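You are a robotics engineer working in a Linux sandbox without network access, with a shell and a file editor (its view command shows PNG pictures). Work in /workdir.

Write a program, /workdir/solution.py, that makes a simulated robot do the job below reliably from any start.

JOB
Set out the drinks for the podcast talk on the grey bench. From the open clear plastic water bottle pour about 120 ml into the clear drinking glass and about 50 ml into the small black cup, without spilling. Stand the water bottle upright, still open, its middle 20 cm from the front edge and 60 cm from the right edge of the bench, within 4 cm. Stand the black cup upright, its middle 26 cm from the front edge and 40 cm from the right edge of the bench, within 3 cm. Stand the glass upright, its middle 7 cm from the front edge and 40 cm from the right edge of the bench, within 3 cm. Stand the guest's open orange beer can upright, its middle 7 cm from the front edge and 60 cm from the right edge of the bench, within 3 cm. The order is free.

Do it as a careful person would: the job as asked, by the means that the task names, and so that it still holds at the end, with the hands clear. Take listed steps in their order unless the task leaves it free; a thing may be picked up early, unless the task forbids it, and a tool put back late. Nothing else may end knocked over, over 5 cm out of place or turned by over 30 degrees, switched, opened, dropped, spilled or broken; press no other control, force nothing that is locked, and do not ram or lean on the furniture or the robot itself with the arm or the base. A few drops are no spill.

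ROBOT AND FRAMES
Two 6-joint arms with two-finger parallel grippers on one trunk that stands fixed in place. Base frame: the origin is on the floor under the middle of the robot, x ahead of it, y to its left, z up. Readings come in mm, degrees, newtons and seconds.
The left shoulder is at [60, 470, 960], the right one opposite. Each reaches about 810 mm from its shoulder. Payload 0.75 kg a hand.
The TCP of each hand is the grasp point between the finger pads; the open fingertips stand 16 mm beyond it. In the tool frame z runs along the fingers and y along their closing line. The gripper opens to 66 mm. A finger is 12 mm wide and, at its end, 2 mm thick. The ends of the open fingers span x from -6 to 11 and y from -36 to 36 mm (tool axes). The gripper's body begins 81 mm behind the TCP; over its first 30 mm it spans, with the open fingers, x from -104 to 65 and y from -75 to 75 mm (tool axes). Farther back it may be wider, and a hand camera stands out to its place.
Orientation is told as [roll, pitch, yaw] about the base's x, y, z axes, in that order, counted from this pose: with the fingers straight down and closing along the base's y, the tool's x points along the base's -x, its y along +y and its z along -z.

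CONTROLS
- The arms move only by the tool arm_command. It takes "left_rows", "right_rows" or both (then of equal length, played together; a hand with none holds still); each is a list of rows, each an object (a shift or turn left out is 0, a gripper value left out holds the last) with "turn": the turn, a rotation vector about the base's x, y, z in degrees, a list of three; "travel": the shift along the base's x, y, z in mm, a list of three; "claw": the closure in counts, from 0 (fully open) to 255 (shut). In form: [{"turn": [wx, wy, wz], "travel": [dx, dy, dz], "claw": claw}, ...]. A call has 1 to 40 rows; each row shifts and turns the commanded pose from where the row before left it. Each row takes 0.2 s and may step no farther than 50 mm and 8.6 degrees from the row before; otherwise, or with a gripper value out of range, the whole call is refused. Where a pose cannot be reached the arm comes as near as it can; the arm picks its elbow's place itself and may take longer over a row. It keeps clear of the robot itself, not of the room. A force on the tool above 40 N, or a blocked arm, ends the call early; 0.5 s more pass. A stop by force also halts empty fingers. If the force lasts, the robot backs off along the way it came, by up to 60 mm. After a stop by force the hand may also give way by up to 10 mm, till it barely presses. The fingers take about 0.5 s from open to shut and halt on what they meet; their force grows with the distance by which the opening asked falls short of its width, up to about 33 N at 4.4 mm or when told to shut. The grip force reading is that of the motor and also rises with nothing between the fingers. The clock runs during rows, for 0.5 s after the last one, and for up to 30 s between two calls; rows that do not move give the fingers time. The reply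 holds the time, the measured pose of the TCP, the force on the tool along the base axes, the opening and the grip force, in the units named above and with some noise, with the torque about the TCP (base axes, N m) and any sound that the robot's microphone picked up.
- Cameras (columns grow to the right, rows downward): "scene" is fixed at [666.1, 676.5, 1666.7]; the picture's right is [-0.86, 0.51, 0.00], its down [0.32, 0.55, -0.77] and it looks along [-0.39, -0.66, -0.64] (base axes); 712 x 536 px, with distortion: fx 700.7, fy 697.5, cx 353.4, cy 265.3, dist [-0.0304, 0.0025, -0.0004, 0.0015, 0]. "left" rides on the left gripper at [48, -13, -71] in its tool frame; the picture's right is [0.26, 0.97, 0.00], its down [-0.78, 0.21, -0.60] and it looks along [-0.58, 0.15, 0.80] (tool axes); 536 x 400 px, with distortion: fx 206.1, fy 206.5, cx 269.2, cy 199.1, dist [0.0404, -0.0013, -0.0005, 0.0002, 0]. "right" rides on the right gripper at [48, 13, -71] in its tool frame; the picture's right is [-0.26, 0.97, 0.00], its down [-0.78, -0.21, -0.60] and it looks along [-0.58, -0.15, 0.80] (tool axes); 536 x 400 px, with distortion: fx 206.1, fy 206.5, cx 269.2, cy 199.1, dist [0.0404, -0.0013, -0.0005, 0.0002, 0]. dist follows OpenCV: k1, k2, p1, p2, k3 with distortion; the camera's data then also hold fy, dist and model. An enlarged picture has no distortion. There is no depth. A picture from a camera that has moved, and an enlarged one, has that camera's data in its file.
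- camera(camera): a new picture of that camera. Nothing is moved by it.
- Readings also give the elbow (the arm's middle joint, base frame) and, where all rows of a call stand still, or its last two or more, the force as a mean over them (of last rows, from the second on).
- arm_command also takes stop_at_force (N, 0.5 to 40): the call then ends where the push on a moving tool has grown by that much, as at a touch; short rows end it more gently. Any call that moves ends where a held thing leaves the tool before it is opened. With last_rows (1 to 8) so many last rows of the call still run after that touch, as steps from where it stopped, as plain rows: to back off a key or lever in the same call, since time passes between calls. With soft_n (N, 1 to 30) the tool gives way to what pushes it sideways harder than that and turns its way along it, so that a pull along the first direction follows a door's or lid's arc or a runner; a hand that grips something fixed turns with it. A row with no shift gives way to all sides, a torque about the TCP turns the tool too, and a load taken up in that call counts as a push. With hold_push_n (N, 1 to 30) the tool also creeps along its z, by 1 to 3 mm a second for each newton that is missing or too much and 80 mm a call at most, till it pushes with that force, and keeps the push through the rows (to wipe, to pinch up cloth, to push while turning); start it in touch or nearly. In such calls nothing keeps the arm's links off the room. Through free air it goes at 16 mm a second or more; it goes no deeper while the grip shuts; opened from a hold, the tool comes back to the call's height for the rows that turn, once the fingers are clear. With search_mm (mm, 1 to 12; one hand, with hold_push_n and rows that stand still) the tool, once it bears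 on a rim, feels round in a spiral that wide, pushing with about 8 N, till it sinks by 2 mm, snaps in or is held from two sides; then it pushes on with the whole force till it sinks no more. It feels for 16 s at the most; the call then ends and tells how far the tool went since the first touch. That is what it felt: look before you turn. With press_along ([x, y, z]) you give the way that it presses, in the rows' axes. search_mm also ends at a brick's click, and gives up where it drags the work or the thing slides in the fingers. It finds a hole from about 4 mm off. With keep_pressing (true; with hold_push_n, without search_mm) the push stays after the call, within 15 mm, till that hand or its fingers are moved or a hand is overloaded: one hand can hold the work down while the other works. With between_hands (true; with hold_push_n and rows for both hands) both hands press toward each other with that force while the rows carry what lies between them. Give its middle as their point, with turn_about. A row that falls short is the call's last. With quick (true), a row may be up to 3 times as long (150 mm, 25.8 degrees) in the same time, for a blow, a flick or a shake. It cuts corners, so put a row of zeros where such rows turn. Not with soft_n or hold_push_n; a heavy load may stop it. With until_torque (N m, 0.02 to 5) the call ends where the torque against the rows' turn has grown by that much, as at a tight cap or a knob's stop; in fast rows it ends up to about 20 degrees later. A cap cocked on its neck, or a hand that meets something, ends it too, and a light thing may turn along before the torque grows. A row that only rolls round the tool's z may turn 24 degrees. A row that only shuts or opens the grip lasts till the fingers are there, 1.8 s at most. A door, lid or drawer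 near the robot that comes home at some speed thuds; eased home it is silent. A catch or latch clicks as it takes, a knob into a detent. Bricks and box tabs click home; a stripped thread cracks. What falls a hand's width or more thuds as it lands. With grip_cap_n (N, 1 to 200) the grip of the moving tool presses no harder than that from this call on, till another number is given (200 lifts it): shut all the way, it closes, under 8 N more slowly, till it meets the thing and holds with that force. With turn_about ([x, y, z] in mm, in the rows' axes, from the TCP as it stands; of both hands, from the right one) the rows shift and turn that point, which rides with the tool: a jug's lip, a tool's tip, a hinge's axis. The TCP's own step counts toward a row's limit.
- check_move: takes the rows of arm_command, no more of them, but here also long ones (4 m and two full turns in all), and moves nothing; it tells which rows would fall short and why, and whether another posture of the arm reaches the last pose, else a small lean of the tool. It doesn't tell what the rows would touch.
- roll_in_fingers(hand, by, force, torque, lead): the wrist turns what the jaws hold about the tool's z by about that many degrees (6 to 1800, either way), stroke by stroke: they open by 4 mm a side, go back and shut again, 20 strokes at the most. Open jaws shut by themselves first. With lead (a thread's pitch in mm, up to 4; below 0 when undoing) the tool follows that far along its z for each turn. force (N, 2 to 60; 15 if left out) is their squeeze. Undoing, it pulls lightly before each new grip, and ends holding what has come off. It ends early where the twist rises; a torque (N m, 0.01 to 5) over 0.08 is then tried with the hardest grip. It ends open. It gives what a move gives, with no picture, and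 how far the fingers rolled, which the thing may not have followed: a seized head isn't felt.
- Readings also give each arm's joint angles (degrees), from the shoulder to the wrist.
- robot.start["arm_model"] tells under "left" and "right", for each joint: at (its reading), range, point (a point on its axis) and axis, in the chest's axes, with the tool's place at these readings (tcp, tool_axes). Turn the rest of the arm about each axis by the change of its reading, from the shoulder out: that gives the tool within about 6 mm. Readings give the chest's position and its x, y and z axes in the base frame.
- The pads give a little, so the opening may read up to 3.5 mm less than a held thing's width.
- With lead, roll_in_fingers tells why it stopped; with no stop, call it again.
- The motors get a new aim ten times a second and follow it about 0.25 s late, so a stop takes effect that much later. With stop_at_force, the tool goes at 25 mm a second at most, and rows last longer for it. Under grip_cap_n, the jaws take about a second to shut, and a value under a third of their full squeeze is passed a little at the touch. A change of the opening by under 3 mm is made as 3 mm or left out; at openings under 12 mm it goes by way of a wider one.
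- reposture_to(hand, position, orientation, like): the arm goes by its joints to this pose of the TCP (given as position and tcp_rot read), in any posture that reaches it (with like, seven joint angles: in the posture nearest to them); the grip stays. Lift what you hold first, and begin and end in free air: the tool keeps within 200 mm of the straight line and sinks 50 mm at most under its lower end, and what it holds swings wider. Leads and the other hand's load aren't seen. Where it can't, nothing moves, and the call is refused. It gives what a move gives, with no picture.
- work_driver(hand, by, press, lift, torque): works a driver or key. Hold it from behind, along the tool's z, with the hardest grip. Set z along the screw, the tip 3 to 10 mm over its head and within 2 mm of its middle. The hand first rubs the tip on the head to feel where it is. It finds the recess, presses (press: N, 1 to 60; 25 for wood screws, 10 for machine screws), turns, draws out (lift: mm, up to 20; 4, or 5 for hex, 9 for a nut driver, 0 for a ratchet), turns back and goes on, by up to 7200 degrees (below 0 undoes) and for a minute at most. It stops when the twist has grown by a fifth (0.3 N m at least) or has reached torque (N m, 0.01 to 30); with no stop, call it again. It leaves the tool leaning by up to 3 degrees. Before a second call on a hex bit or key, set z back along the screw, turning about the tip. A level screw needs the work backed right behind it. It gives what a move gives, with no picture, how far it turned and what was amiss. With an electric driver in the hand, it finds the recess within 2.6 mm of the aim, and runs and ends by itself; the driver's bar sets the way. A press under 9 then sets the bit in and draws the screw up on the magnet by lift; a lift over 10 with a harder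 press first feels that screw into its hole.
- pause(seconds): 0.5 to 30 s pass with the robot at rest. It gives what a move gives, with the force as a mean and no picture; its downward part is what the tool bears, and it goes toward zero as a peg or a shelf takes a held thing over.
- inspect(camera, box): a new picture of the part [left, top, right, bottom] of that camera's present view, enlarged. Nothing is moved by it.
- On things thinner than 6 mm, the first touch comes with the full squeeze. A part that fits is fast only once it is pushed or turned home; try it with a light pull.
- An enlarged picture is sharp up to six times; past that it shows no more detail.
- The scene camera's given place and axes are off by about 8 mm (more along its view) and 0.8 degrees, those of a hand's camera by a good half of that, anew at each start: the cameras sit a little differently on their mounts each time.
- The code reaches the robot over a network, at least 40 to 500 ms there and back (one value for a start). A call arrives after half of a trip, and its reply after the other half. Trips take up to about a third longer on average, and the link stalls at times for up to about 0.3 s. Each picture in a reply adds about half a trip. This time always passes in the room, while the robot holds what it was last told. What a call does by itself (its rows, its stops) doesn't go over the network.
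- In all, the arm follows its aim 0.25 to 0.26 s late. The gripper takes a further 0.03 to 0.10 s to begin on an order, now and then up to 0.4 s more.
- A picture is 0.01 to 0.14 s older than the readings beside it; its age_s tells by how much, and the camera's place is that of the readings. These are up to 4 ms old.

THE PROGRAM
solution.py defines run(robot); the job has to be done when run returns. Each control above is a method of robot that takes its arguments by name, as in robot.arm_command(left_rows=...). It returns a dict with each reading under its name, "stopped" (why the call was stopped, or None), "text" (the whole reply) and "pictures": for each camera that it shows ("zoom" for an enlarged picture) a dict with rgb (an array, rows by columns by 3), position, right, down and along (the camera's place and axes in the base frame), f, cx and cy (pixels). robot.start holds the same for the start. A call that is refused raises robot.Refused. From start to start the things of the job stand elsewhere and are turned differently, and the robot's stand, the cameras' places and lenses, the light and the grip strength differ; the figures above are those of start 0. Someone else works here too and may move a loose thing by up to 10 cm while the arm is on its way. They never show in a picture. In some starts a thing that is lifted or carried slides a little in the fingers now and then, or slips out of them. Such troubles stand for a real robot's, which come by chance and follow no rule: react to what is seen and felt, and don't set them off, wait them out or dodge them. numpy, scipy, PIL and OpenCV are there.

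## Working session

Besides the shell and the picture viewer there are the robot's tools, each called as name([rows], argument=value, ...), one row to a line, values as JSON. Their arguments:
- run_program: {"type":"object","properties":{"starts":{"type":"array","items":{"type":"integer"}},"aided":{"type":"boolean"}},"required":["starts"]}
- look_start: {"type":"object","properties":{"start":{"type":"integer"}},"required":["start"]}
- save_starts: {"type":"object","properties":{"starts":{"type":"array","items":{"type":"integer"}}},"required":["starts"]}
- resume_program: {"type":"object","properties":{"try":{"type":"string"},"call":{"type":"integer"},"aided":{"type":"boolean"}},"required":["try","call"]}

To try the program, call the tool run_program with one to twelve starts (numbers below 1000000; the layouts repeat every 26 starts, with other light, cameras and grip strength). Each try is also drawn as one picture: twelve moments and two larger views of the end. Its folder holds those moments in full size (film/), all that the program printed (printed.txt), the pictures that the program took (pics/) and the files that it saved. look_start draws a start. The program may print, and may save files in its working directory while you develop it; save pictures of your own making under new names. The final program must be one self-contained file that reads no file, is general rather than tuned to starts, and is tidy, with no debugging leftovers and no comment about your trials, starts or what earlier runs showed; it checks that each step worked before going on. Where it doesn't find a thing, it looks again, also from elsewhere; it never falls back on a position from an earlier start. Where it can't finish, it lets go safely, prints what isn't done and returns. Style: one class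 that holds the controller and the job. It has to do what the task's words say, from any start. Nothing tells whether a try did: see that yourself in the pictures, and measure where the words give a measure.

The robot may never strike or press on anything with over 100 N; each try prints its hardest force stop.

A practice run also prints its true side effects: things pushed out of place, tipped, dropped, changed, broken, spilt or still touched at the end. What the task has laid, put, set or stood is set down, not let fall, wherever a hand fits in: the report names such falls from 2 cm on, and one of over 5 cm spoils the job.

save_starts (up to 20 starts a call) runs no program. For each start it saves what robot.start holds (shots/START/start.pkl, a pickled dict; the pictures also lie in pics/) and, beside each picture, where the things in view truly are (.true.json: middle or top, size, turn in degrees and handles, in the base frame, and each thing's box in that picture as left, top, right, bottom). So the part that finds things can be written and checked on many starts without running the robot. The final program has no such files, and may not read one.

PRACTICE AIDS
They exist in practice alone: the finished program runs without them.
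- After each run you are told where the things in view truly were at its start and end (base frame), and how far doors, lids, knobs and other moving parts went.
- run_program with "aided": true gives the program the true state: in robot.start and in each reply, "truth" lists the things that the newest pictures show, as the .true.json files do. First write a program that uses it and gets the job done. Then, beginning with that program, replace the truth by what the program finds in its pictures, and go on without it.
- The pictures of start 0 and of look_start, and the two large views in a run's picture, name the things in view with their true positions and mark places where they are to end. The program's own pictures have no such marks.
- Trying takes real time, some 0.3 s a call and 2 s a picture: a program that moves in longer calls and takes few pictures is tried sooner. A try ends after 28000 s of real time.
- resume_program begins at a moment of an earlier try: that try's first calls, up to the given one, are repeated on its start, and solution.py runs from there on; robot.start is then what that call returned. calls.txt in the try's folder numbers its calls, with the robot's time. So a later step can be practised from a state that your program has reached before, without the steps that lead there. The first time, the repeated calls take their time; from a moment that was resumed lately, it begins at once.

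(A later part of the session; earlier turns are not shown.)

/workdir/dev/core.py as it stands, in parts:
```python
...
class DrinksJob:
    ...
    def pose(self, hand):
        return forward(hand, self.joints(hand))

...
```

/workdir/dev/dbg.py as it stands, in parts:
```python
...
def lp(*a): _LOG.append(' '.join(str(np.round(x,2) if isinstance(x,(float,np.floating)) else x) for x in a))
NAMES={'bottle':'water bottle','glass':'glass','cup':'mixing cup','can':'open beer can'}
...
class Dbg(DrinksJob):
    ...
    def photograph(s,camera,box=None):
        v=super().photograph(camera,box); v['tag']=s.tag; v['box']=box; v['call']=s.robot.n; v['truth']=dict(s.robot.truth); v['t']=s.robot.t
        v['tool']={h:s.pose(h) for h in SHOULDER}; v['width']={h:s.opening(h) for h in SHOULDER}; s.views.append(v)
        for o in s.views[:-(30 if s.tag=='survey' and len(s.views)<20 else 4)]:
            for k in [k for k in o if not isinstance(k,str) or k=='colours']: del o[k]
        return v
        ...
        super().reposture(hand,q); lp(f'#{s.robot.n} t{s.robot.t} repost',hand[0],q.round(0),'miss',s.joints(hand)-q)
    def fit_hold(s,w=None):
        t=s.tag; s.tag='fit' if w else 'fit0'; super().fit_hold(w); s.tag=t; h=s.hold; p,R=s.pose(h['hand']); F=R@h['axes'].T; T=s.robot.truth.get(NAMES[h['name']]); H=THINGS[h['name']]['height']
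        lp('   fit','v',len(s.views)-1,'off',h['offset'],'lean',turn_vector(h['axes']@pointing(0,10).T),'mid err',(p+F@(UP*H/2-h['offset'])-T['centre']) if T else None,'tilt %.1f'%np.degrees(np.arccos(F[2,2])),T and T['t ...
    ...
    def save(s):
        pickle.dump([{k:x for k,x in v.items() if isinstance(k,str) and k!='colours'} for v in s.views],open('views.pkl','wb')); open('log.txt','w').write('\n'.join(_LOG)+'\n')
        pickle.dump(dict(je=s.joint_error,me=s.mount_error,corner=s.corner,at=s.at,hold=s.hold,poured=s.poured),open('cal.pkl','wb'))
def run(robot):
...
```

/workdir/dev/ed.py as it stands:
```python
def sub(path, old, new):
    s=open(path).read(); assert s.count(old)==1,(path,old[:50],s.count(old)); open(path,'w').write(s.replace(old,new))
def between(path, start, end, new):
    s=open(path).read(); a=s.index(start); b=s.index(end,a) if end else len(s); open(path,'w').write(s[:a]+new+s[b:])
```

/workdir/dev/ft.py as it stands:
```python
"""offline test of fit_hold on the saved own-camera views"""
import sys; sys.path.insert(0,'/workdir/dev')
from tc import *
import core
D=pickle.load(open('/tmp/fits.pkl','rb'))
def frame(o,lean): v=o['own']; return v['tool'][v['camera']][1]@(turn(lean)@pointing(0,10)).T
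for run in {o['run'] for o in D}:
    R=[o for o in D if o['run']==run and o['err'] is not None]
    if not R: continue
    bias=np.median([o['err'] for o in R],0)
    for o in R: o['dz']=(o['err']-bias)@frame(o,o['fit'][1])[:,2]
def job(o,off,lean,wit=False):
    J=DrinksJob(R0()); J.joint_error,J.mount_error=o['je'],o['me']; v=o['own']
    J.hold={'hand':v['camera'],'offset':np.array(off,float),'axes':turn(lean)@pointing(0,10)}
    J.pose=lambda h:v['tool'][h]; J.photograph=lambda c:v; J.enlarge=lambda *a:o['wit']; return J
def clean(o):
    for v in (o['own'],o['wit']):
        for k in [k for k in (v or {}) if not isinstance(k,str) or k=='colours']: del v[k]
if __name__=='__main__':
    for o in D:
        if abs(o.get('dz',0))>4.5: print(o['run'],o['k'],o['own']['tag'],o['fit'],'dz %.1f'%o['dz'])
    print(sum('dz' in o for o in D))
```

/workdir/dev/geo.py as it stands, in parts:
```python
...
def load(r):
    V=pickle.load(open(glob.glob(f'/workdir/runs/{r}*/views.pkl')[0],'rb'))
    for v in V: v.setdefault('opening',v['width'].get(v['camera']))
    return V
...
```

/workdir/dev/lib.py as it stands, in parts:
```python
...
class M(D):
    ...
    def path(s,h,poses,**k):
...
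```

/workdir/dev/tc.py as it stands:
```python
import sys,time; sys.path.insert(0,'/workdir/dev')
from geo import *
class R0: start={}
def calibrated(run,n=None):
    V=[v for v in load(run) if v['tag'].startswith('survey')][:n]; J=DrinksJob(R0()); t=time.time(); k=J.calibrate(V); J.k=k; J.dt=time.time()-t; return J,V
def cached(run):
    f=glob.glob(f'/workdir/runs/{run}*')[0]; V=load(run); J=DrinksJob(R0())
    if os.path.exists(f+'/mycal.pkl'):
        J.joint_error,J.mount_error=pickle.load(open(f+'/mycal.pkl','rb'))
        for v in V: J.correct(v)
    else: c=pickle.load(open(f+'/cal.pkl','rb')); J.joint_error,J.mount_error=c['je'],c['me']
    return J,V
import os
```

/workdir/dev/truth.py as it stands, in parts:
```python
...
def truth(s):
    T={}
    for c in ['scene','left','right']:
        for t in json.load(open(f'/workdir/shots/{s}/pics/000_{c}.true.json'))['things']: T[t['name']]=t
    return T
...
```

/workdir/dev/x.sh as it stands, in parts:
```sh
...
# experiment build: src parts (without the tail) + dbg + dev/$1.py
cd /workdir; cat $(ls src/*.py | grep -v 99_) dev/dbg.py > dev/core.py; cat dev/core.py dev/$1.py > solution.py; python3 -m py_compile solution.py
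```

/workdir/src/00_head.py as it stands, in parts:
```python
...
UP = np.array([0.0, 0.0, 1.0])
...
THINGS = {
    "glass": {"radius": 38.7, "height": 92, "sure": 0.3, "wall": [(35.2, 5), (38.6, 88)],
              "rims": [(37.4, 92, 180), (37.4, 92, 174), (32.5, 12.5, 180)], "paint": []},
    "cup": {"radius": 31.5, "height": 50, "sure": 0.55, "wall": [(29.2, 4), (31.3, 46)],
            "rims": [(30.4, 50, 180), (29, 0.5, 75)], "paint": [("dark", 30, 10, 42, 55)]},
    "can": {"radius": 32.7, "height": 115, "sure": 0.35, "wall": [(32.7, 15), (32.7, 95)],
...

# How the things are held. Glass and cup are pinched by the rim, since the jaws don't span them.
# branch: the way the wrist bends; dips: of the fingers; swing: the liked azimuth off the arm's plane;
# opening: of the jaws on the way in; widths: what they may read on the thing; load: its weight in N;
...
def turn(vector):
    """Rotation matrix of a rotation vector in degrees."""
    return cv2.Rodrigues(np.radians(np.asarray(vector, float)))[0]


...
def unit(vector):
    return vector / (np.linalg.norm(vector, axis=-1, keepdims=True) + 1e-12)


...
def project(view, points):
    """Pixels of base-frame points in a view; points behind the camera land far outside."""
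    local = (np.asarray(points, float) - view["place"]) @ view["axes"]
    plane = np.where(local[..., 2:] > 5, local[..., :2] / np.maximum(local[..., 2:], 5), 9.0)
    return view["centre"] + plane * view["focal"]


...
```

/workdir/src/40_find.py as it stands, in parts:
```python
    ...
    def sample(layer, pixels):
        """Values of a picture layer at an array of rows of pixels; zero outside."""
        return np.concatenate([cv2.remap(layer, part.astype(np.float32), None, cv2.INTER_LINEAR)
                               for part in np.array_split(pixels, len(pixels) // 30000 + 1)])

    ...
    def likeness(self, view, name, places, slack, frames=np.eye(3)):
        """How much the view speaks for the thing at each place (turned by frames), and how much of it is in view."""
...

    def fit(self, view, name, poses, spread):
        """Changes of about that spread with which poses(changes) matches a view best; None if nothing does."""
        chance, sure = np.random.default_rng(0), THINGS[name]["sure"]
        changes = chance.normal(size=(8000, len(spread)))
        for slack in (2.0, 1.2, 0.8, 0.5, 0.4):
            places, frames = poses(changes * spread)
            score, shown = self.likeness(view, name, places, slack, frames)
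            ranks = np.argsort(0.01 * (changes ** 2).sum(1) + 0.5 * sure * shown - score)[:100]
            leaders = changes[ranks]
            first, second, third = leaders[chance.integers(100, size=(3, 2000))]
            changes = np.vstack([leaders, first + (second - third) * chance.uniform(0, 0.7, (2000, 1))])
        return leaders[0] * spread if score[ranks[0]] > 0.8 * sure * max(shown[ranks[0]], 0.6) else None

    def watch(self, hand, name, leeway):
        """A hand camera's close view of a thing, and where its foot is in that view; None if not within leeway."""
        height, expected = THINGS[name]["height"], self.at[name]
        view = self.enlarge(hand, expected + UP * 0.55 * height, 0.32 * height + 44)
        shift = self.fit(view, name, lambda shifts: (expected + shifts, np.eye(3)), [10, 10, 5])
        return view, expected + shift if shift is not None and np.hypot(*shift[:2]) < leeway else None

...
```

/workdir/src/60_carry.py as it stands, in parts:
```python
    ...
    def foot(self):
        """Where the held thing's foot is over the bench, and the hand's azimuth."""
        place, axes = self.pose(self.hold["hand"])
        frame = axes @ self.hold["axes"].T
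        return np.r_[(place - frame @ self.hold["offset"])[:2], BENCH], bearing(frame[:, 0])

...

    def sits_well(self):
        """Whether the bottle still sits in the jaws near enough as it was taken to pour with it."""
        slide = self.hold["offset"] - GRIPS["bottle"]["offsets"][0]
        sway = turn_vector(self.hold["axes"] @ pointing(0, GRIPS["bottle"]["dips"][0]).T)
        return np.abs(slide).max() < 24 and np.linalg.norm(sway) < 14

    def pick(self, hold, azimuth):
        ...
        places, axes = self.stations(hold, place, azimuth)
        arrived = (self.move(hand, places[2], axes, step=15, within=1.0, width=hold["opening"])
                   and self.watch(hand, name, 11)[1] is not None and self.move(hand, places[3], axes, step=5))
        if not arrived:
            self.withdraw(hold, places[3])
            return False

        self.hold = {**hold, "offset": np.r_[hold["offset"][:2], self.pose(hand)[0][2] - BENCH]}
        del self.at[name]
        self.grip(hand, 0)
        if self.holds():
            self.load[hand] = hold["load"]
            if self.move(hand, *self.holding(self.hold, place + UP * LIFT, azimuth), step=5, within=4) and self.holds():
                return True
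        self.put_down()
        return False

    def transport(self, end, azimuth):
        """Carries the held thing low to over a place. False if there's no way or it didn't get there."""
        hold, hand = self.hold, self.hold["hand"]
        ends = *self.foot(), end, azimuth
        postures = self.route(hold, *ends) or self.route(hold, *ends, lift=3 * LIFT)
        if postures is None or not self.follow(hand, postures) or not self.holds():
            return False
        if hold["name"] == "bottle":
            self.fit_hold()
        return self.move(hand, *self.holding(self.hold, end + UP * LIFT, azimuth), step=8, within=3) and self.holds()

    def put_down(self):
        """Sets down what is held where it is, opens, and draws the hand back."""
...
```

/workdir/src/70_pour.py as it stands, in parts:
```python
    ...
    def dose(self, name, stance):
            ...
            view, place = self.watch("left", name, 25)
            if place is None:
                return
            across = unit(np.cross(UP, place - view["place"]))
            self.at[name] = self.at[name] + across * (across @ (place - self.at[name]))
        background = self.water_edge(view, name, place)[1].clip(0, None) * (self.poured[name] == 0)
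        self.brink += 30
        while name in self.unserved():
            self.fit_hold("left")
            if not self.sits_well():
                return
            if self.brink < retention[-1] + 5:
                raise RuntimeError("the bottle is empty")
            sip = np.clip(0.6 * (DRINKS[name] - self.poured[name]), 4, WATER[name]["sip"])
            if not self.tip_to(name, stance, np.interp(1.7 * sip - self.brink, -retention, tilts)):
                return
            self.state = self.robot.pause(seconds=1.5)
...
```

```bash
cd /workdir && for r in 044_start1022 043_start153 043_start151 043_start155; do echo $r; grep -A16 "^PICK bottle" runs/$r/log.txt | grep -v "search\|repost" | cut -c1-150 | grep -v "^--"; done
```

```text
044_start1022
PICK bottle [ 3.  0. 90.] dip 3.0 az 52.22
#147 t185.2 move r 1 [ 542.9 -134.8 1065.2] miss [-1.2 -0.1 -1.3] [-0.3  0.2  0.3] q [ 26.  17. 104. -47. -37.  39.] w 65.9 F17
WATCH 20 bottle v 56 [-2.4 -2.4 -3.9] err [-0.8 -7.4 -3.9]
#152 t190.2 move r 4 [ 602.   -58.1 1077. ] miss [ 0.8 -0.2 -1. ] [-0.   0.1 -0.2] q [ 31.  32.  78. -54. -26.  50.] w 65.9 F11
WATCH 11 bottle v 57 [4.5 2.3 1.7] err [ 3.7 -5.1  1.7]
#154 t194.2 move r 1 [ 602.   -58.1 1005. ] miss [-0.3  0.3 -2.6] [-0.2  0.5  0.1] q [ 31.  37.  82. -42. -33.  36.] w 65.9 F9
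#155 grip r 0 -> 58.1 20.7 [ 602.4  -58.1 1001.7]
#156 t197.8 move r 1 [ 602.   -58.1 1034.4] miss [1.  1.5 5.2] [ 0.4 -0.3  0.3] q [ 31.  35.  80. -46. -30.  41.] w 59.2 F14
PICKED True
   truth bottle [604.0, -50.0, 1024.0] tilt 1 yaw -42.0 [917.0, 1131.0]
   fit v 58 off [ -1.1   0.4 119.4] lean [ 0.  -9.1  0. ] mid err [ 1.1 -4.4  3.9] tilt 1.3 0
PICK bottle [ 3.  0. 90.] dip 10.0 az 32.07
#176 t225.2 move r 1 [ 414.1  -53.1 1077.4] miss [-0.4 -1.7 -1.9] [ 0.3  0.6 -0.3] q [ 59.   7. 110.  61. -31. -52.] w 65.9 F15
WATCH 20 bottle v 65 [-2.8 -0.5 -0.2] err [ 0.8 -4.3 -0.2]
#178 t227.6 move r 1 [ 494.3   -0.7 1077. ] miss [-0.2 -0.3 -1.7] [-0.1  0.3 -0.3] q [ 54.  23.  87.  69. -23. -63.] w 65.9 F18
WATCH 11 bottle v 66 [ 0.1 -1.3 -0.8] err [ 0.9 -5.6 -0.8]
#180 t231.6 move r 1 [ 494.3   -0.7 1005. ] miss [ 1.8 -2.5 -3.3] [-0.1  0.5 -0.1] q [ 53.  29.  93.  48. -29. -40.] w 65.9 F7
#181 grip r 0 -> 57.9 20.6 [ 495.6   -3.1 1001.5]
#182 t235.2 move r 1 [ 494.3   -0.7 1033.7] miss [-0.9  2.1  3.1] [ 0.3 -0.1  0.4] q [ 54.  26.  91.  54. -26. -47.] w 57.9 F13
PICKED True
   truth bottle [490.0, 4.0, 1056.0] tilt 1 yaw -62.0 [949.0, 1163.0]
PICK bottle [ 3.  0. 90.] dip 10.0 az 32.42
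#319 t455.7 move r 2 [ 412.5  -49.8 1077.4] miss [-0.7 -0.  -0.3] [-0.1 -0.   0.1] q [ 59.   8. 110.  61. -31. -52.] w 65.8 F7
WATCH 20 bottle v 122 [-5.2 -2.4 -1. ] err [-1.6 -6.  -1. ]
#324 t460.6 move r 4 [ 489.9    0.6 1077. ] miss [ 0.4 -0.1  0.6] [-0.  -0.3 -0. ] q [ 54.  22.  88.  67. -23. -61.] w 65.8 F10
WATCH 11 bottle v 123 [ 2.8  0.5 -0.1] err [ 1.2 -5.5 -0.1]
#326 t464.7 move r 1 [ 489.9    0.6 1005. ] miss [-1.3  0.3 -5.9] [-0.5  0.5  0.2] q [ 54.  29.  93.  48. -29. -40.] w 65.8 F7
#327 grip r 0 -> 59.0 20.9 [488.9   0.4 999.1]
#328 t468.3 move r 1 [ 489.9    0.6 1031.1] miss [ 1.5 -0.7  8.7] [ 0.7 -0.4 -0. ] q [ 54.  25.  91.  54. -27. -47.] w 59.0 F13
PICKED True
   truth bottle [491.0, 4.0, 1062.0] tilt 1 yaw -61.0 [954.0, 1169.0]
043_start153
PICK bottle [ 3.  0. 90.] dip 10.0 az 30.46
#105 t140.7 move r 1 [ 461.3  -27.  1077.4] miss [-0.6 -0.1 -0.7] [-0.   0.1  0. ] q [ 56.  16.  98.  65. -28. -57.] w 65.9 F16
WATCH 20 bottle v 40 [-1.7 -1.3  1.6] err [-1.3 -2.1  1.6]
#108 t144.0 move r 2 [ 544.2   21.4 1077. ] miss [ 0.7  0.6 -1.1] [-0.2  0.4  0. ] q [ 51.  33.  71.  84. -20. -80.] w 65.9 F2
WATCH 11 bottle v 41 [ 0.2 -0.3  1.3] err [-1.2 -2.4  1.3]
#110 t148.0 move r 1 [ 544.2   21.4 1005. ] miss [-2.3  0.3 -4. ] [-0.3  0.7  0.4] q [ 51.  37.  78.  58. -24. -51.] w 65.9 F6
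#111 grip r 0 -> 58.8 20.8 [ 542.1   21.7 1000.9]
#112 t151.6 move r 1 [ 544.2   21.4 1033. ] miss [1.9 0.9 1. ] [ 0.4 -0.   0.1] q [ 51.  35.  75.  66. -22. -60.] w 58.8 F13
PICKED True
   truth bottle [546.0, 24.0, 1055.0] tilt 1 yaw -89.0 [948.0, 1162.0]
   fit v 42 off [-0.3  0.7 83.3] lean [0.  0.4 0. ] mid err [ 1.1 -2.2  3.1] tilt 1.0 1
PICK bottle [ 3.  0. 90.] dip 10.0 az 32.56
#132 t177.5 move r 1 [ 412.5  -47.9 1077.4] miss [-0.4 -2.9 -0.7] [0.1 0.1 0. ] q [ 59.   7. 110.  60. -30. -52.] w 65.9 F14
WATCH 20 bottle v 49 [-1.6 -1.9  1.9] err [-1.4 -2.5  1.9]
#135 t180.8 move r 2 [ 493.1    3.1 1077. ] miss [ 0.1  0.1 -2.3] [-0.2  0.4 -0.1] q [ 54.  23.  87.  69. -23. -63.] w 65.9 F11
WATCH 11 bottle v 50 [-0.1 -0.1  2.1] err [-1.5 -2.6  2.1]
#137 t184.7 move r 1 [ 493.1    3.1 1005. ] miss [-1.5  2.7 -3.3] [-0.1  0.3  0.5] q [ 54.  29.  92.  48. -29. -40.] w 65.9 F7
#138 grip r 0 -> 58.1 20.5 [ 492.5    4.8 1001.8]
#139 t188.3 move r 1 [ 493.1    3.1 1033.7] miss [1.5 1.  5.8] [ 0.7 -0.7  0.3] q [ 54.  26.  90.  53. -26. -46.] w 58.8 F13
PICKED True
   truth bottle [495.0, 6.0, 1031.0] tilt 1 yaw -113.0 [924.0, 1138.0]
   fit v 51 off [ -1.   -0.  112.7] lean [ 0.  -0.1  0. ] mid err [-1.  -0.   0.3] tilt 0.4 1
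043_start151
PICK bottle [ 3.  0. 90.] dip 10.0 az 30.63
#99 t133.8 move r 1 [ 397.2  -89.9 1077.4] miss [-1.1  2.  -5.7] [-0.3  1.2  0.1] q [ 59.   1. 118.  61. -32. -51.] w 66.0 F13
WATCH 20 bottle v 40 [-2.4 -0.5  5.1] err [-3.  -1.3  5.1]
#104 t138.6 move r 4 [ 479.6  -39.8 1077. ] miss [-0.1  0.9  0.8] [0.4 0.  0.2] q [ 53.  16.  98.  60. -25. -54.] w 66.0 F9
WATCH 11 bottle v 41 [-0.3 -0.4  4.1] err [-3.3 -1.7  4.1]
#106 t142.5 move r 1 [ 479.6  -39.8 1005. ] miss [-0.8 -0.3 -7.3] [-0.8  1.1  0.1] q [ 53.  23. 103.  44. -32. -35.] w 66.0 F8
#107 grip r 0 -> 58.2 22.2 [479.  -39.8 997.8]
#108 t146.1 move r 1 [ 479.6  -39.8 1029.7] miss [0.4 1.1 5.2] [ 0.4 -0.5 -0.1] q [ 53.  20. 101.  49. -30. -41.] w 58.2 F14
PICKED True
   truth bottle [482.0, -38.0, 1033.0] tilt 1 yaw -90.0 [926.0, 1140.0]
043_start155
PICK bottle [ 3.  0. 90.] dip 10.0 az 15.39
#121 t151.8 move r 1 [ 490.9  -50.3 1077.4] miss [-0.2 -0.2  0.6] [ 0.5  0.5 -0. ] q [ 57.  20.  91.  81. -41. -69.] w 65.9 F16
WATCH 20 bottle v 48 [ 2.3 -0.   1.8] err [-3.1 -0.6  1.8]
#126 t156.4 move r 4 [ 587.8  -23.8 1077. ] miss [-0.2  0.4 -1. ] [-0.3 -0.   0.1] q [ 49.  36.  65.  92. -33. -86.] w 65.9 F7
WATCH 11 bottle v 49 [0.6 0.  2. ] err [-2.6 -0.6  2. ]
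#128 t160.5 move r 1 [ 587.8  -23.8 1005. ] miss [-0.9  1.  -3.8] [-0.6  0.3  0.4] q [ 49.  41.  71.  76. -34. -67.] w 65.9 F7
#129 grip r 0 -> 57.6 32.6 [ 587.3  -23.1 1001.2]
#130 t164.0 move r 1 [ 587.8  -23.8 1033.2] miss [ 0.8 -0.8  4.6] [ 0.5 -0.3 -0.5] q [ 49.  38.  69.  82. -34. -73.] w 57.6 F12
PICKED True
   truth bottle [589.0, -25.0, 1058.0] tilt 1 yaw 97.0 [950.0, 1165.0]
   fit v 50 off [ 1.1  0.6 83.9] lean [ 0.  -0.9 -0. ] mid err [-0.3 -0.7  2.9] tilt 0.6 1
PICK bottle [ 3.  0. 90.] dip 10.0 az 32.65
#150 t190.6 move r 1 [ 409.4  -50.  1077.4] miss [-0.8 -0.2  0.9] [ 0.1  0.2 -0.3] q [ 60.   7. 110.  62. -31. -53.] w 65.9 F14
WATCH 20 bottle v 57 [0.2 0.3 2.2] err [-3.2 -0.4  2.2]
#152 t192.9 move r 1 [ 492.3    3.2 1077. ] miss [-0.6 -0.  -1.7] [-0.2 -0.2  0.1] q [ 54.  23.  87.  67. -23. -62.] w 65.9 F17
WATCH 11 bottle v 58 [0.2 0.7 0.9] err [-2.9  0.3  0.9]
#154 t196.9 move r 1 [ 492.3    3.2 1005. ] miss [ 1.  -0.1 -0. ] [ 0.3 -0.2  0.1] q [ 54.  29.  92.  47. -29. -39.] w 65.9 F7
#155 grip r 0 -> 57.4 32.3 [ 493.2    3.2 1004.9]
#156 t200.9 move r 1 [ 492.3    3.2 1037. ] miss [-0.2  1.7  5.4] [ 0.3 -0.6  0.2] q [ 54.  26.  90.  55. -26. -48.] w 57.2 F13
PICKED True
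   truth bottle [492.0, 4.0, 1059.0] tilt 0 yaw 85.0 [952.0, 1165.0]
   fit v 59 off [ 1.9 -1.3 86.5] lean [0.  0.4 0. ] mid err [-3.4 -0.4  2.6] tilt 0.7 0
```

```bash
cd /workdir && python3 - <<'E'
import sys; sys.path.insert(0,'/workdir/dev')
from ed import *
sub('src/00_head.py','''
# How the things are held.''','''# Points on the near side of the bottle's label, from the bottle's foot.
LABEL = np.array([[-32.2 * np.cos(angle), 32.2 * np.sin(angle), height + angle]
                  for angle in np.linspace(-0.9, 0.9, 14) for height in range(60, 113, 2)])

# How the things are held.''')
between('src/40_find.py','    def fit(self, view','    def watch(','''    def imprint(self, view, places, frames, slack):
        """What a view shows on the bottle's label, as a unit vector for each pose of the bottle."""
        red = np.log(view["image"][..., 0].astype(np.float32) + 8)
        detail = cv2.GaussianBlur(red, (0, 0), 2.5 * slack) - cv2.GaussianBlur(red, (0, 0), 7.5 * slack + 4)
        values = self.sample(np.tanh(6 * detail), project(view, places[:, None] + LABEL @ np.swapaxes(frames, 1, 2)))
        return unit(values - values.mean(1, keepdims=True))

    def fit(self, view, name, poses, spread, label=None):
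        """Changes of about that spread with which poses(changes) matches a view best; None if nothing does.

        label, an earlier view of the bottle with its pose there, has the label's print matched as well.
        """
        chance, sure = np.random.default_rng(0), THINGS[name]["sure"]
        changes = chance.normal(size=(4000, len(spread)))
        for slack in (2.0, 1.2, 0.8, 0.5, 0.4, 0.4):
            places, frames = poses(changes * spread)
            score, shown = self.likeness(view, name, places, slack, frames)
            if label:
                score += self.imprint(view, places, frames, slack) @ self.imprint(*label, slack)[0]
            ranks = np.argsort(0.01 * (changes ** 2).sum(1) + 0.5 * sure * shown - score)[:100]
            leaders = changes[ranks]
            first, second, third = leaders[chance.integers(100, size=(3, 2000))]
            changes = np.vstack([leaders, first + (second - third) * chance.uniform(0, 0.7, (2000, 1))])
        return leaders[0] * spread if score[ranks[0]] > 0.8 * sure * max(shown[ranks[0]], 0.6) else None

''')
between('src/60_carry.py','    def fit_hold(','    def sits_well(','''    def note_label(self, hand, azimuth):
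        """A view of the standing bottle between the open jaws, and the bottle's pose in it."""
        view, place, frames = self.photograph(hand), self.at["bottle"], turn([0, 0, azimuth])[None]
        shift = self.fit(view, "bottle", lambda shifts: (place + shifts, frames), [3, 2, 2.5])
        return view, np.array([place if shift is None else place + shift]), frames

    def fit_hold(self):
        """Sees by its label how a held bottle has slid, swayed and spun in the jaws, and corrects the hold."""
        hold = self.hold
        if "label" not in hold:
            return
        tcp, tool = self.pose(hold["hand"])

        def poses(changes):
            sway, spin = (Rotation.from_euler(axis, changes[:, [k]], degrees=True).as_matrix()
                          for axis, k in (("y", 3), ("z", 4)))
            frames = tool @ hold["axes"].T @ sway
            return tcp - np.einsum("nij,nj->ni", frames, hold["offset"] + changes[:, :3]), frames @ spin

        change = self.fit(self.photograph(hold["hand"]), "bottle", poses, [6, 0.8, 18, 4, 6], hold["label"])
        if change is not None:
            self.hold = {**hold, "offset": hold["offset"] + change[:3], "axes": turn([0, -change[3], 0]) @ hold["axes"]}

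''')
sub('src/60_carry.py','''        del self.at[name]
''','''        if name == "bottle":
            self.hold["label"] = self.note_label(hand, azimuth)
        del self.at[name]
''')
sub('src/60_carry.py','''        hold, hand = self.hold, self.hold["hand"]
        ends = *self.foot(), end, azimuth
''','''        self.fit_hold()
        hold, hand = self.hold, self.hold["hand"]
        ends = *self.foot(), end, azimuth
''')
sub('src/60_carry.py','''        if hold["name"] == "bottle":
            self.fit_hold()
''','''        self.fit_hold()
''')
sub('src/70_pour.py','self.fit_hold("left")','self.fit_hold()')
sub('dev/dbg.py','''    def fit_hold(s,w=None):
        t=s.tag; s.tag='fit' if w else 'fit0'; super().fit_hold(w); s.tag=t;''','''    def note_label(s,h,az):
        t=s.tag; s.tag='label'; r=super().note_label(h,az); s.tag=t; T=s.robot.truth.get(NAMES['bottle']); lp('LABEL v',len(s.views)-1,r[1][0]-s.at['bottle'],'off',(s.pose(h)[0]-r[1][0])@r[2][0],'err',r[1][0]+UP*106-T['centre'] if T else None); return r
    def fit_hold(s):
        if 'label' not in s.hold: return
        t=s.tag; s.tag='fit'; super().fit_hold(); s.tag=t;''')
sub('dev/dbg.py',"hold=s.hold,poured","hold=s.hold and {k:v for k,v in s.hold.items() if k!='label'},poured")
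E
sh dev/x.sh e18; awk 'length>120' src/*.py
cat > dev/ft5.py <<'E'
"""the reference fit: how far from the best known slide does the plain model land"""
import sys; sys.path.insert(0,'/workdir/dev')
from ft import *
new={(r,k):(f,fr) for r,k,f,fr,row in pickle.load(open('/tmp/fits_new.pkl','rb'))}
rng=np.random.default_rng(1); out={}
for o in D:
    if o['wit'] is not None: continue
    f,fr=new[o['run'],o['k']]; J=job(o,[0,0,0],[0,0,0]); r=[]
    for z in (-5,-2.5,0):
        p=f+fr@np.r_[rng.normal(size=2)*[2,1],z]
        s=J.fit(o['own'],'bottle',lambda s:(p+s,fr[None]),[3,2,2.5]); r.append((p+s-f)@fr if s is not None else np.full(3,99))
    r=np.array(r); out.setdefault(o['run'],[]).append(r); clean(o)
for k,r in out.items(): r=np.vstack(r); print(k,'x',r[:,0].min().round(1),r[:,0].max().round(1),'z',r[:,2].min().round(1),r[:,2].max().round(1))
E
python3 dev/ft5.py
```

```text
041_start143 x -0.0 0.5 z -0.1 0.0
041_start144 x -0.0 0.7 z -0.2 0.2
041_start146 x -0.1 0.6 z -0.2 0.1
041_start29 x -2.3 0.3 z -0.6 0.0
042_start144 x -0.3 0.3 z -0.2 -0.0
042_start147 x -1.0 -0.0 z -1.6 0.1
042_start148 x -0.6 -0.1 z -1.0 -0.0
042_start150 x -0.7 1.7 z -0.2 1.5
043_start151 x -0.1 0.6 z -0.0 1.8
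043_start152 x -0.7 0.1 z -1.7 -0.1
043_start153 x -0.5 0.6 z -0.9 0.3
043_start155 x -0.3 2.0 z -1.4 0.6
044_start1001 x -0.1 0.8 z 0.0 0.7
044_start1008 x -0.6 2.0 z -0.1 0.9
044_start1015 x -1.6 -0.0 z -5.0 0.0
044_start1022 x -1.1 1.6 z -4.7 5.2
```

```bash
cd /workdir && cat > dev/ft6.py <<'E'
import sys; sys.path.insert(0,'/workdir/dev')
from ft import *
new={(r,k):(f,fr) for r,k,f,fr,row in pickle.load(open('/tmp/fits_new.pkl','rb'))}
B=THINGS['bottle']; Y=B['paint'][0]
variants={'now':B,'62.5':dict(B,paint=[Y,('green',32.2,62.5,62.5,55)]),'62.5+top':dict(B,paint=[Y,('green',32.2,62.5,62.5,55),('green',32.2,111,111,55)]),
 '62.5+rim110':dict(B,paint=[Y,('green',32.2,62.5,62.5,55)],rims=B['rims']+[(32.2,110,70)])}
for name,T in variants.items():
    THINGS['bottle']=T; rng=np.random.default_rng(1); out={}
    for o in D:
        if o['run'][9:] not in('1015','1022','150','151','152','153','1008') or o['k']%3: continue
        f,fr=new[o['run'],o['k']]; J=job(o,[0,0,0],[0,0,0]); r=[]
        for z in (-5,0):
            p=f+fr@np.r_[rng.normal(size=2)*[2,1],z]
            s=J.fit(o['own'],'bottle',lambda s:(p+s,fr[None]),[3,2,2.5]); r.append((p+s-f)@fr if s is not None else np.full(3,99))
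        out.setdefault(o['run'],[]).append(np.array(r)); clean(o)
    a=np.vstack([np.vstack(r) for r in out.values()])
    print(name,len(a),'bad',(np.abs(a[:,2])>3).sum(),' '.join('%s %.0f..%.0f'%(k[9:],np.vstack(r)[:,2].min(),np.vstack(r)[:,2].max()) for k,r in out.items()))
E
python3 dev/ft6.py
```

```text
now 98 bad 3 150 -1..1 151 -0..2 152 -2..2 153 -5..1 1008 -0..1 1015 -2..0 1022 -4..2
62.5 98 bad 2 150 -1..1 151 -4..2 152 -1..0 153 -5..1 1008 -0..1 1015 -2..0 1022 -2..3
62.5+top 98 bad 2 150 -1..1 151 -5..2 152 -1..0 153 -5..1 1008 -0..0 1015 -2..0 1022 -2..3
62.5+rim110 98 bad 1 150 -1..2 151 1..2 152 -1..1 153 -5..2 1008 -0..0 1015 -2..1 1022 -2..3
```

run_program(starts=[1022,153,151,29], aided=true)

```text
start 1022: the program ran to its end; ended at 581 s after 368 calls; force stops 0; side effects: none; picture: runs/045_start1022/film.png
truly, at the start (base frame, mm): water bottle middle [601.0, -53.0, 1021.0], turned -42.0 degrees; glass middle [439.0, -184.0, 961.0], turned -141.0 degrees; mixing cup middle [315.0, -85.0, 940.0], turned 91.0 degrees; open beer can middle [380.0, 178.0, 972.0], turned 49.0 degrees; green spray bottle trigger middle [678.0, 524.0, 1105.0], turned to -0.0 degrees (shut 0.0, open 20.0); green spray bottle middle [647.0, 513.0, 1032.0], turned -160.0 degrees; hair dryer middle [667.0, 318.0, 942.0], turned -90.0 degrees; face towel middle [521.0, -426.0, 918.0], its own corners [[366.0, -267.0, 918.0], [363.0, -570.0, 921.0], [667.0, -578.0, 918.0], [669.0, -276.0, 918.0]], 100% lying open
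truly, at the end (base frame, mm): water bottle middle [491.0, 2.0, 1021.0], turned 13.0 degrees; glass middle [361.0, -198.0, 961.0], turned -134.0 degrees; mixing cup middle [554.0, -198.0, 940.0], turned 89.0 degrees; open beer can middle [358.0, -4.0, 972.0], turned 34.0 degrees; lid middle [550.0, 130.0, 921.0], turned -90.0 degrees; face towel middle [521.0, -426.0, 918.0], its own corners [[366.0, -267.0, 918.0], [363.0, -570.0, 921.0], [667.0, -578.0, 918.0], [669.0, -276.0, 918.0]], 100% lying open
truly, parts that move: green spray bottle trigger turns from 0 (shut) to 20 (open) degrees: -0 at the start, -0 to -0 on the way, -0 at the end; towel warmer door turns from 0 (shut) to 88 (open) degrees: -0 at the start, -0 to -0 on the way, -0 at the end; stock cabinet top drawer slides from 0 (shut) to 430 (open) mm: 0 at the start, 0 to 0 on the way, 0 at the end; UV steriliser power key slides from 0 (shut) to 2 (open) mm: -0 at the start, -0 to -0 on the way, -0 at the end; UV steriliser door turns from 0 (shut) to 88 (open) degrees: -0 at the start, -0 to -0 on the way, -0 at the end; towel warmer power key slides from 0 (shut) to 2 (open) mm: -0 at the start, -0 to -0 on the way, -0 at the end; hair dryer switch slides from 0 (shut) to 12 (open) mm: 0 at the start, 0 to 0 on the way, 0 at the end; stock cabinet second drawer slides from 0 (shut) to 430 (open) mm: 0 at the start, 0 to 0 on the way, 0 at the end
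Done: 116 ml in the glass, 46 ml in the cup.
{'cup': array([ 5., -0.]), 'glass': array([-1.,  0.]), 'bottle': array([4., 3.]), 'can': array([-1., -4.])}

start 153: the program ran to its end; ended at 483 s after 308 calls; force stops 0; side effects: none; picture: runs/045_start153/film.png
truly, at the start (base frame, mm): water bottle middle [543.0, 22.0, 1021.0], turned -89.0 degrees; glass middle [525.0, -88.0, 961.0], turned -96.0 degrees; mixing cup middle [367.0, -219.0, 940.0], turned 75.0 degrees; open beer can middle [396.0, 264.0, 972.0], turned -97.0 degrees; face towel middle [521.0, -426.0, 918.0], its own corners [[366.0, -267.0, 918.0], [363.0, -570.0, 921.0], [667.0, -578.0, 918.0], [669.0, -276.0, 918.0]], 100% lying open; green spray bottle trigger middle [678.0, 524.0, 1105.0], turned to -0.0 degrees (shut 0.0, open 20.0); green spray bottle middle [647.0, 513.0, 1032.0], turned -160.0 degrees; hair dryer middle [667.0, 318.0, 942.0], turned -90.0 degrees
truly, at the end (base frame, mm): water bottle middle [490.0, -3.0, 1021.0], turned -109.0 degrees; glass middle [365.0, -201.0, 961.0], turned -92.0 degrees; mixing cup middle [553.0, -201.0, 940.0], turned 68.0 degrees; open beer can middle [359.0, -5.0, 972.0], turned -123.0 degrees; lid middle [550.0, 130.0, 921.0], turned -90.0 degrees; face towel middle [521.0, -426.0, 918.0], its own corners [[366.0, -267.0, 918.0], [363.0, -570.0, 921.0], [667.0, -578.0, 918.0], [669.0, -276.0, 918.0]], 100% lying open
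truly, parts that move: green spray bottle trigger turns from 0 (shut) to 20 (open) degrees: -0 at the start, -0 to -0 on the way, -0 at the end; towel warmer door turns from 0 (shut) to 88 (open) degrees: -0 at the start, -0 to -0 on the way, -0 at the end; stock cabinet top drawer slides from 0 (shut) to 430 (open) mm: 0 at the start, 0 to 0 on the way, 0 at the end; UV steriliser power key slides from 0 (shut) to 2 (open) mm: -0 at the start, -0 to -0 on the way, -0 at the end; UV steriliser door turns from 0 (shut) to 88 (open) degrees: -0 at the start, -0 to -0 on the way, -0 at the end; towel warmer power key slides from 0 (shut) to 2 (open) mm: -0 at the start, -0 to -0 on the way, -0 at the end; hair dryer switch slides from 0 (shut) to 12 (open) mm: 0 at the start, 0 to 0 on the way, 0 at the end; stock cabinet second drawer slides from 0 (shut) to 430 (open) mm: 0 at the start, 0 to 0 on the way, 0 at the end
Done: 119 ml in the glass, 48 ml in the cup.
{'cup': array([ 4., -1.]), 'glass': array([ 5., -2.]), 'bottle': array([ 2., -2.]), 'can': array([ 0., -4.])}

start 151: the program ran to its end; ended at 446 s after 285 calls; force stops 0; side effects: none; picture: runs/045_start151/film.png
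truly, at the start (base frame, mm): water bottle middle [480.0, -40.0, 1021.0], turned -90.0 degrees; glass middle [510.0, -138.0, 961.0], turned 169.0 degrees; mixing cup middle [308.0, -225.0, 940.0], turned -117.0 degrees; open beer can middle [368.0, 248.0, 972.0], turned -13.0 degrees; green spray bottle trigger middle [628.0, 474.0, 1105.0], turned to -0.0 degrees (shut 0.0, open 20.0); green spray bottle middle [597.0, 463.0, 1032.0], turned -160.0 degrees; foam windscreen middle [600.0, 745.0, 1126.0], turned -90.0 degrees; hair dryer middle [617.0, 268.0, 942.0], turned -90.0 degrees; cutting comb middle [615.0, 600.0, 917.0], turned 0.0 degrees; face towel middle [471.0, -476.0, 918.0], its own corners [[316.0, -317.0, 918.0], [313.0, -620.0, 921.0], [617.0, -628.0, 918.0], [619.0, -326.0, 918.0]], 100% lying open; neck brush middle [700.0, 525.0, 980.0], turned -90.0 degrees; desk microphone middle [600.0, 745.0, 1022.0], turned -90.0 degrees; hair dryer switch middle [612.0, 228.0, 968.0], slid to 0.0 (shut 0.0, open 12.0)
truly, at the end (base frame, mm): water bottle middle [439.0, -57.0, 1021.0], turned -113.0 degrees; glass middle [313.0, -251.0, 961.0], turned 178.0 degrees; mixing cup middle [501.0, -246.0, 940.0], turned -139.0 degrees; open beer can middle [312.0, -54.0, 972.0], turned -41.0 degrees; lid middle [500.0, 80.0, 921.0], turned -90.0 degrees; face towel middle [471.0, -476.0, 918.0], its own corners [[316.0, -317.0, 918.0], [313.0, -620.0, 921.0], [617.0, -628.0, 918.0], [619.0, -326.0, 918.0]], 100% lying open; hair dryer middle [617.0, 268.0, 942.0], turned -90.0 degrees
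truly, parts that move: green spray bottle trigger turns from 0 (shut) to 20 (open) degrees: -0 at the start, -0 to -0 on the way, -0 at the end; hair dryer switch slides from 0 (shut) to 12 (open) mm: 0 at the start, 0 to 0 on the way, 0 at the end; towel warmer door turns from 0 (shut) to 88 (open) degrees: -0 at the start, -0 to -0 on the way, -0 at the end; stock cabinet top drawer slides from 0 (shut) to 430 (open) mm: 0 at the start, 0 to 0 on the way, 0 at the end; towel warmer power key slides from 0 (shut) to 2 (open) mm: -0 at the start, -0 to -0 on the way, -0 at the end; UV steriliser power key slides from 0 (shut) to 2 (open) mm: -0 at the start, -0 to -0 on the way, -0 at the end; UV steriliser door turns from 0 (shut) to 88 (open) degrees: -0 at the start, -0 to -0 on the way, -0 at the end; stock cabinet second drawer slides from 0 (shut) to 430 (open) mm: 0 at the start, 0 to 0 on the way, 0 at the end
Done: 115 ml in the glass, 48 ml in the cup.
{'cup': array([0., 4.]), 'glass': array([ 1., -1.]), 'bottle': array([-1., -5.]), 'can': array([ 0., -0.])}

start 29: the program ran to its end; ended at 467 s after 276 calls; force stops 0; side effects: none; picture: runs/045_start29/film.png
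truly, at the start (base frame, mm): water bottle middle [591.0, -81.0, 1021.0], turned -48.0 degrees; glass middle [612.0, -233.0, 961.0], turned 45.0 degrees; mixing cup middle [479.0, -292.0, 940.0], turned 171.0 degrees; open beer can middle [433.0, 26.0, 972.0], turned 73.0 degrees; green spray bottle trigger middle [678.0, 424.0, 1105.0], turned to -0.0 degrees (shut 0.0, open 20.0); green spray bottle middle [648.0, 413.0, 1032.0], turned -160.0 degrees; foam windscreen middle [650.0, 695.0, 1126.0], turned -90.0 degrees; desk microphone middle [650.0, 695.0, 1022.0], turned -90.0 degrees; cutting comb middle [665.0, 550.0, 917.0], turned 0.0 degrees
truly, at the end (base frame, mm): water bottle middle [491.0, -99.0, 1021.0], turned -47.0 degrees; glass middle [361.0, -300.0, 961.0], turned 51.0 degrees; mixing cup middle [550.0, -295.0, 940.0], turned 177.0 degrees; open beer can middle [363.0, -105.0, 972.0], turned 62.0 degrees; face towel middle [521.0, -526.0, 918.0], its own corners [[366.0, -367.0, 918.0], [363.0, -670.0, 921.0], [667.0, -678.0, 918.0], [669.0, -376.0, 918.0]], 100% lying open
truly, parts that move: green spray bottle trigger turns from 0 (shut) to 20 (open) degrees: -0 at the start, -0 to -0 on the way, -0 at the end; towel warmer door turns from 0 (shut) to 88 (open) degrees: -0 at the start, -0 to -0 on the way, -0 at the end; UV steriliser door turns from 0 (shut) to 88 (open) degrees: -0 at the start, -0 to -0 on the way, -0 at the end; UV steriliser power key slides from 0 (shut) to 2 (open) mm: -0 at the start, -0 to -0 on the way, -0 at the end; hair dryer switch slides from 0 (shut) to 12 (open) mm: 0 at the start, 0 to 0 on the way, 0 at the end; stock cabinet top drawer slides from 0 (shut) to 430 (open) mm: 0 at the start,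 0 to 0 on the way, 0 at the end; towel warmer power key slides from 0 (shut) to 2 (open) mm: -0 at the start, -0 to -0 on the way, -0 at the end
Done: 120 ml in the glass, 47 ml in the cup.
{'cup': array([0., 3.]), 'glass': array([ 2., -2.]), 'bottle': array([1., 1.]), 'can': array([ 2., -6.])}
```

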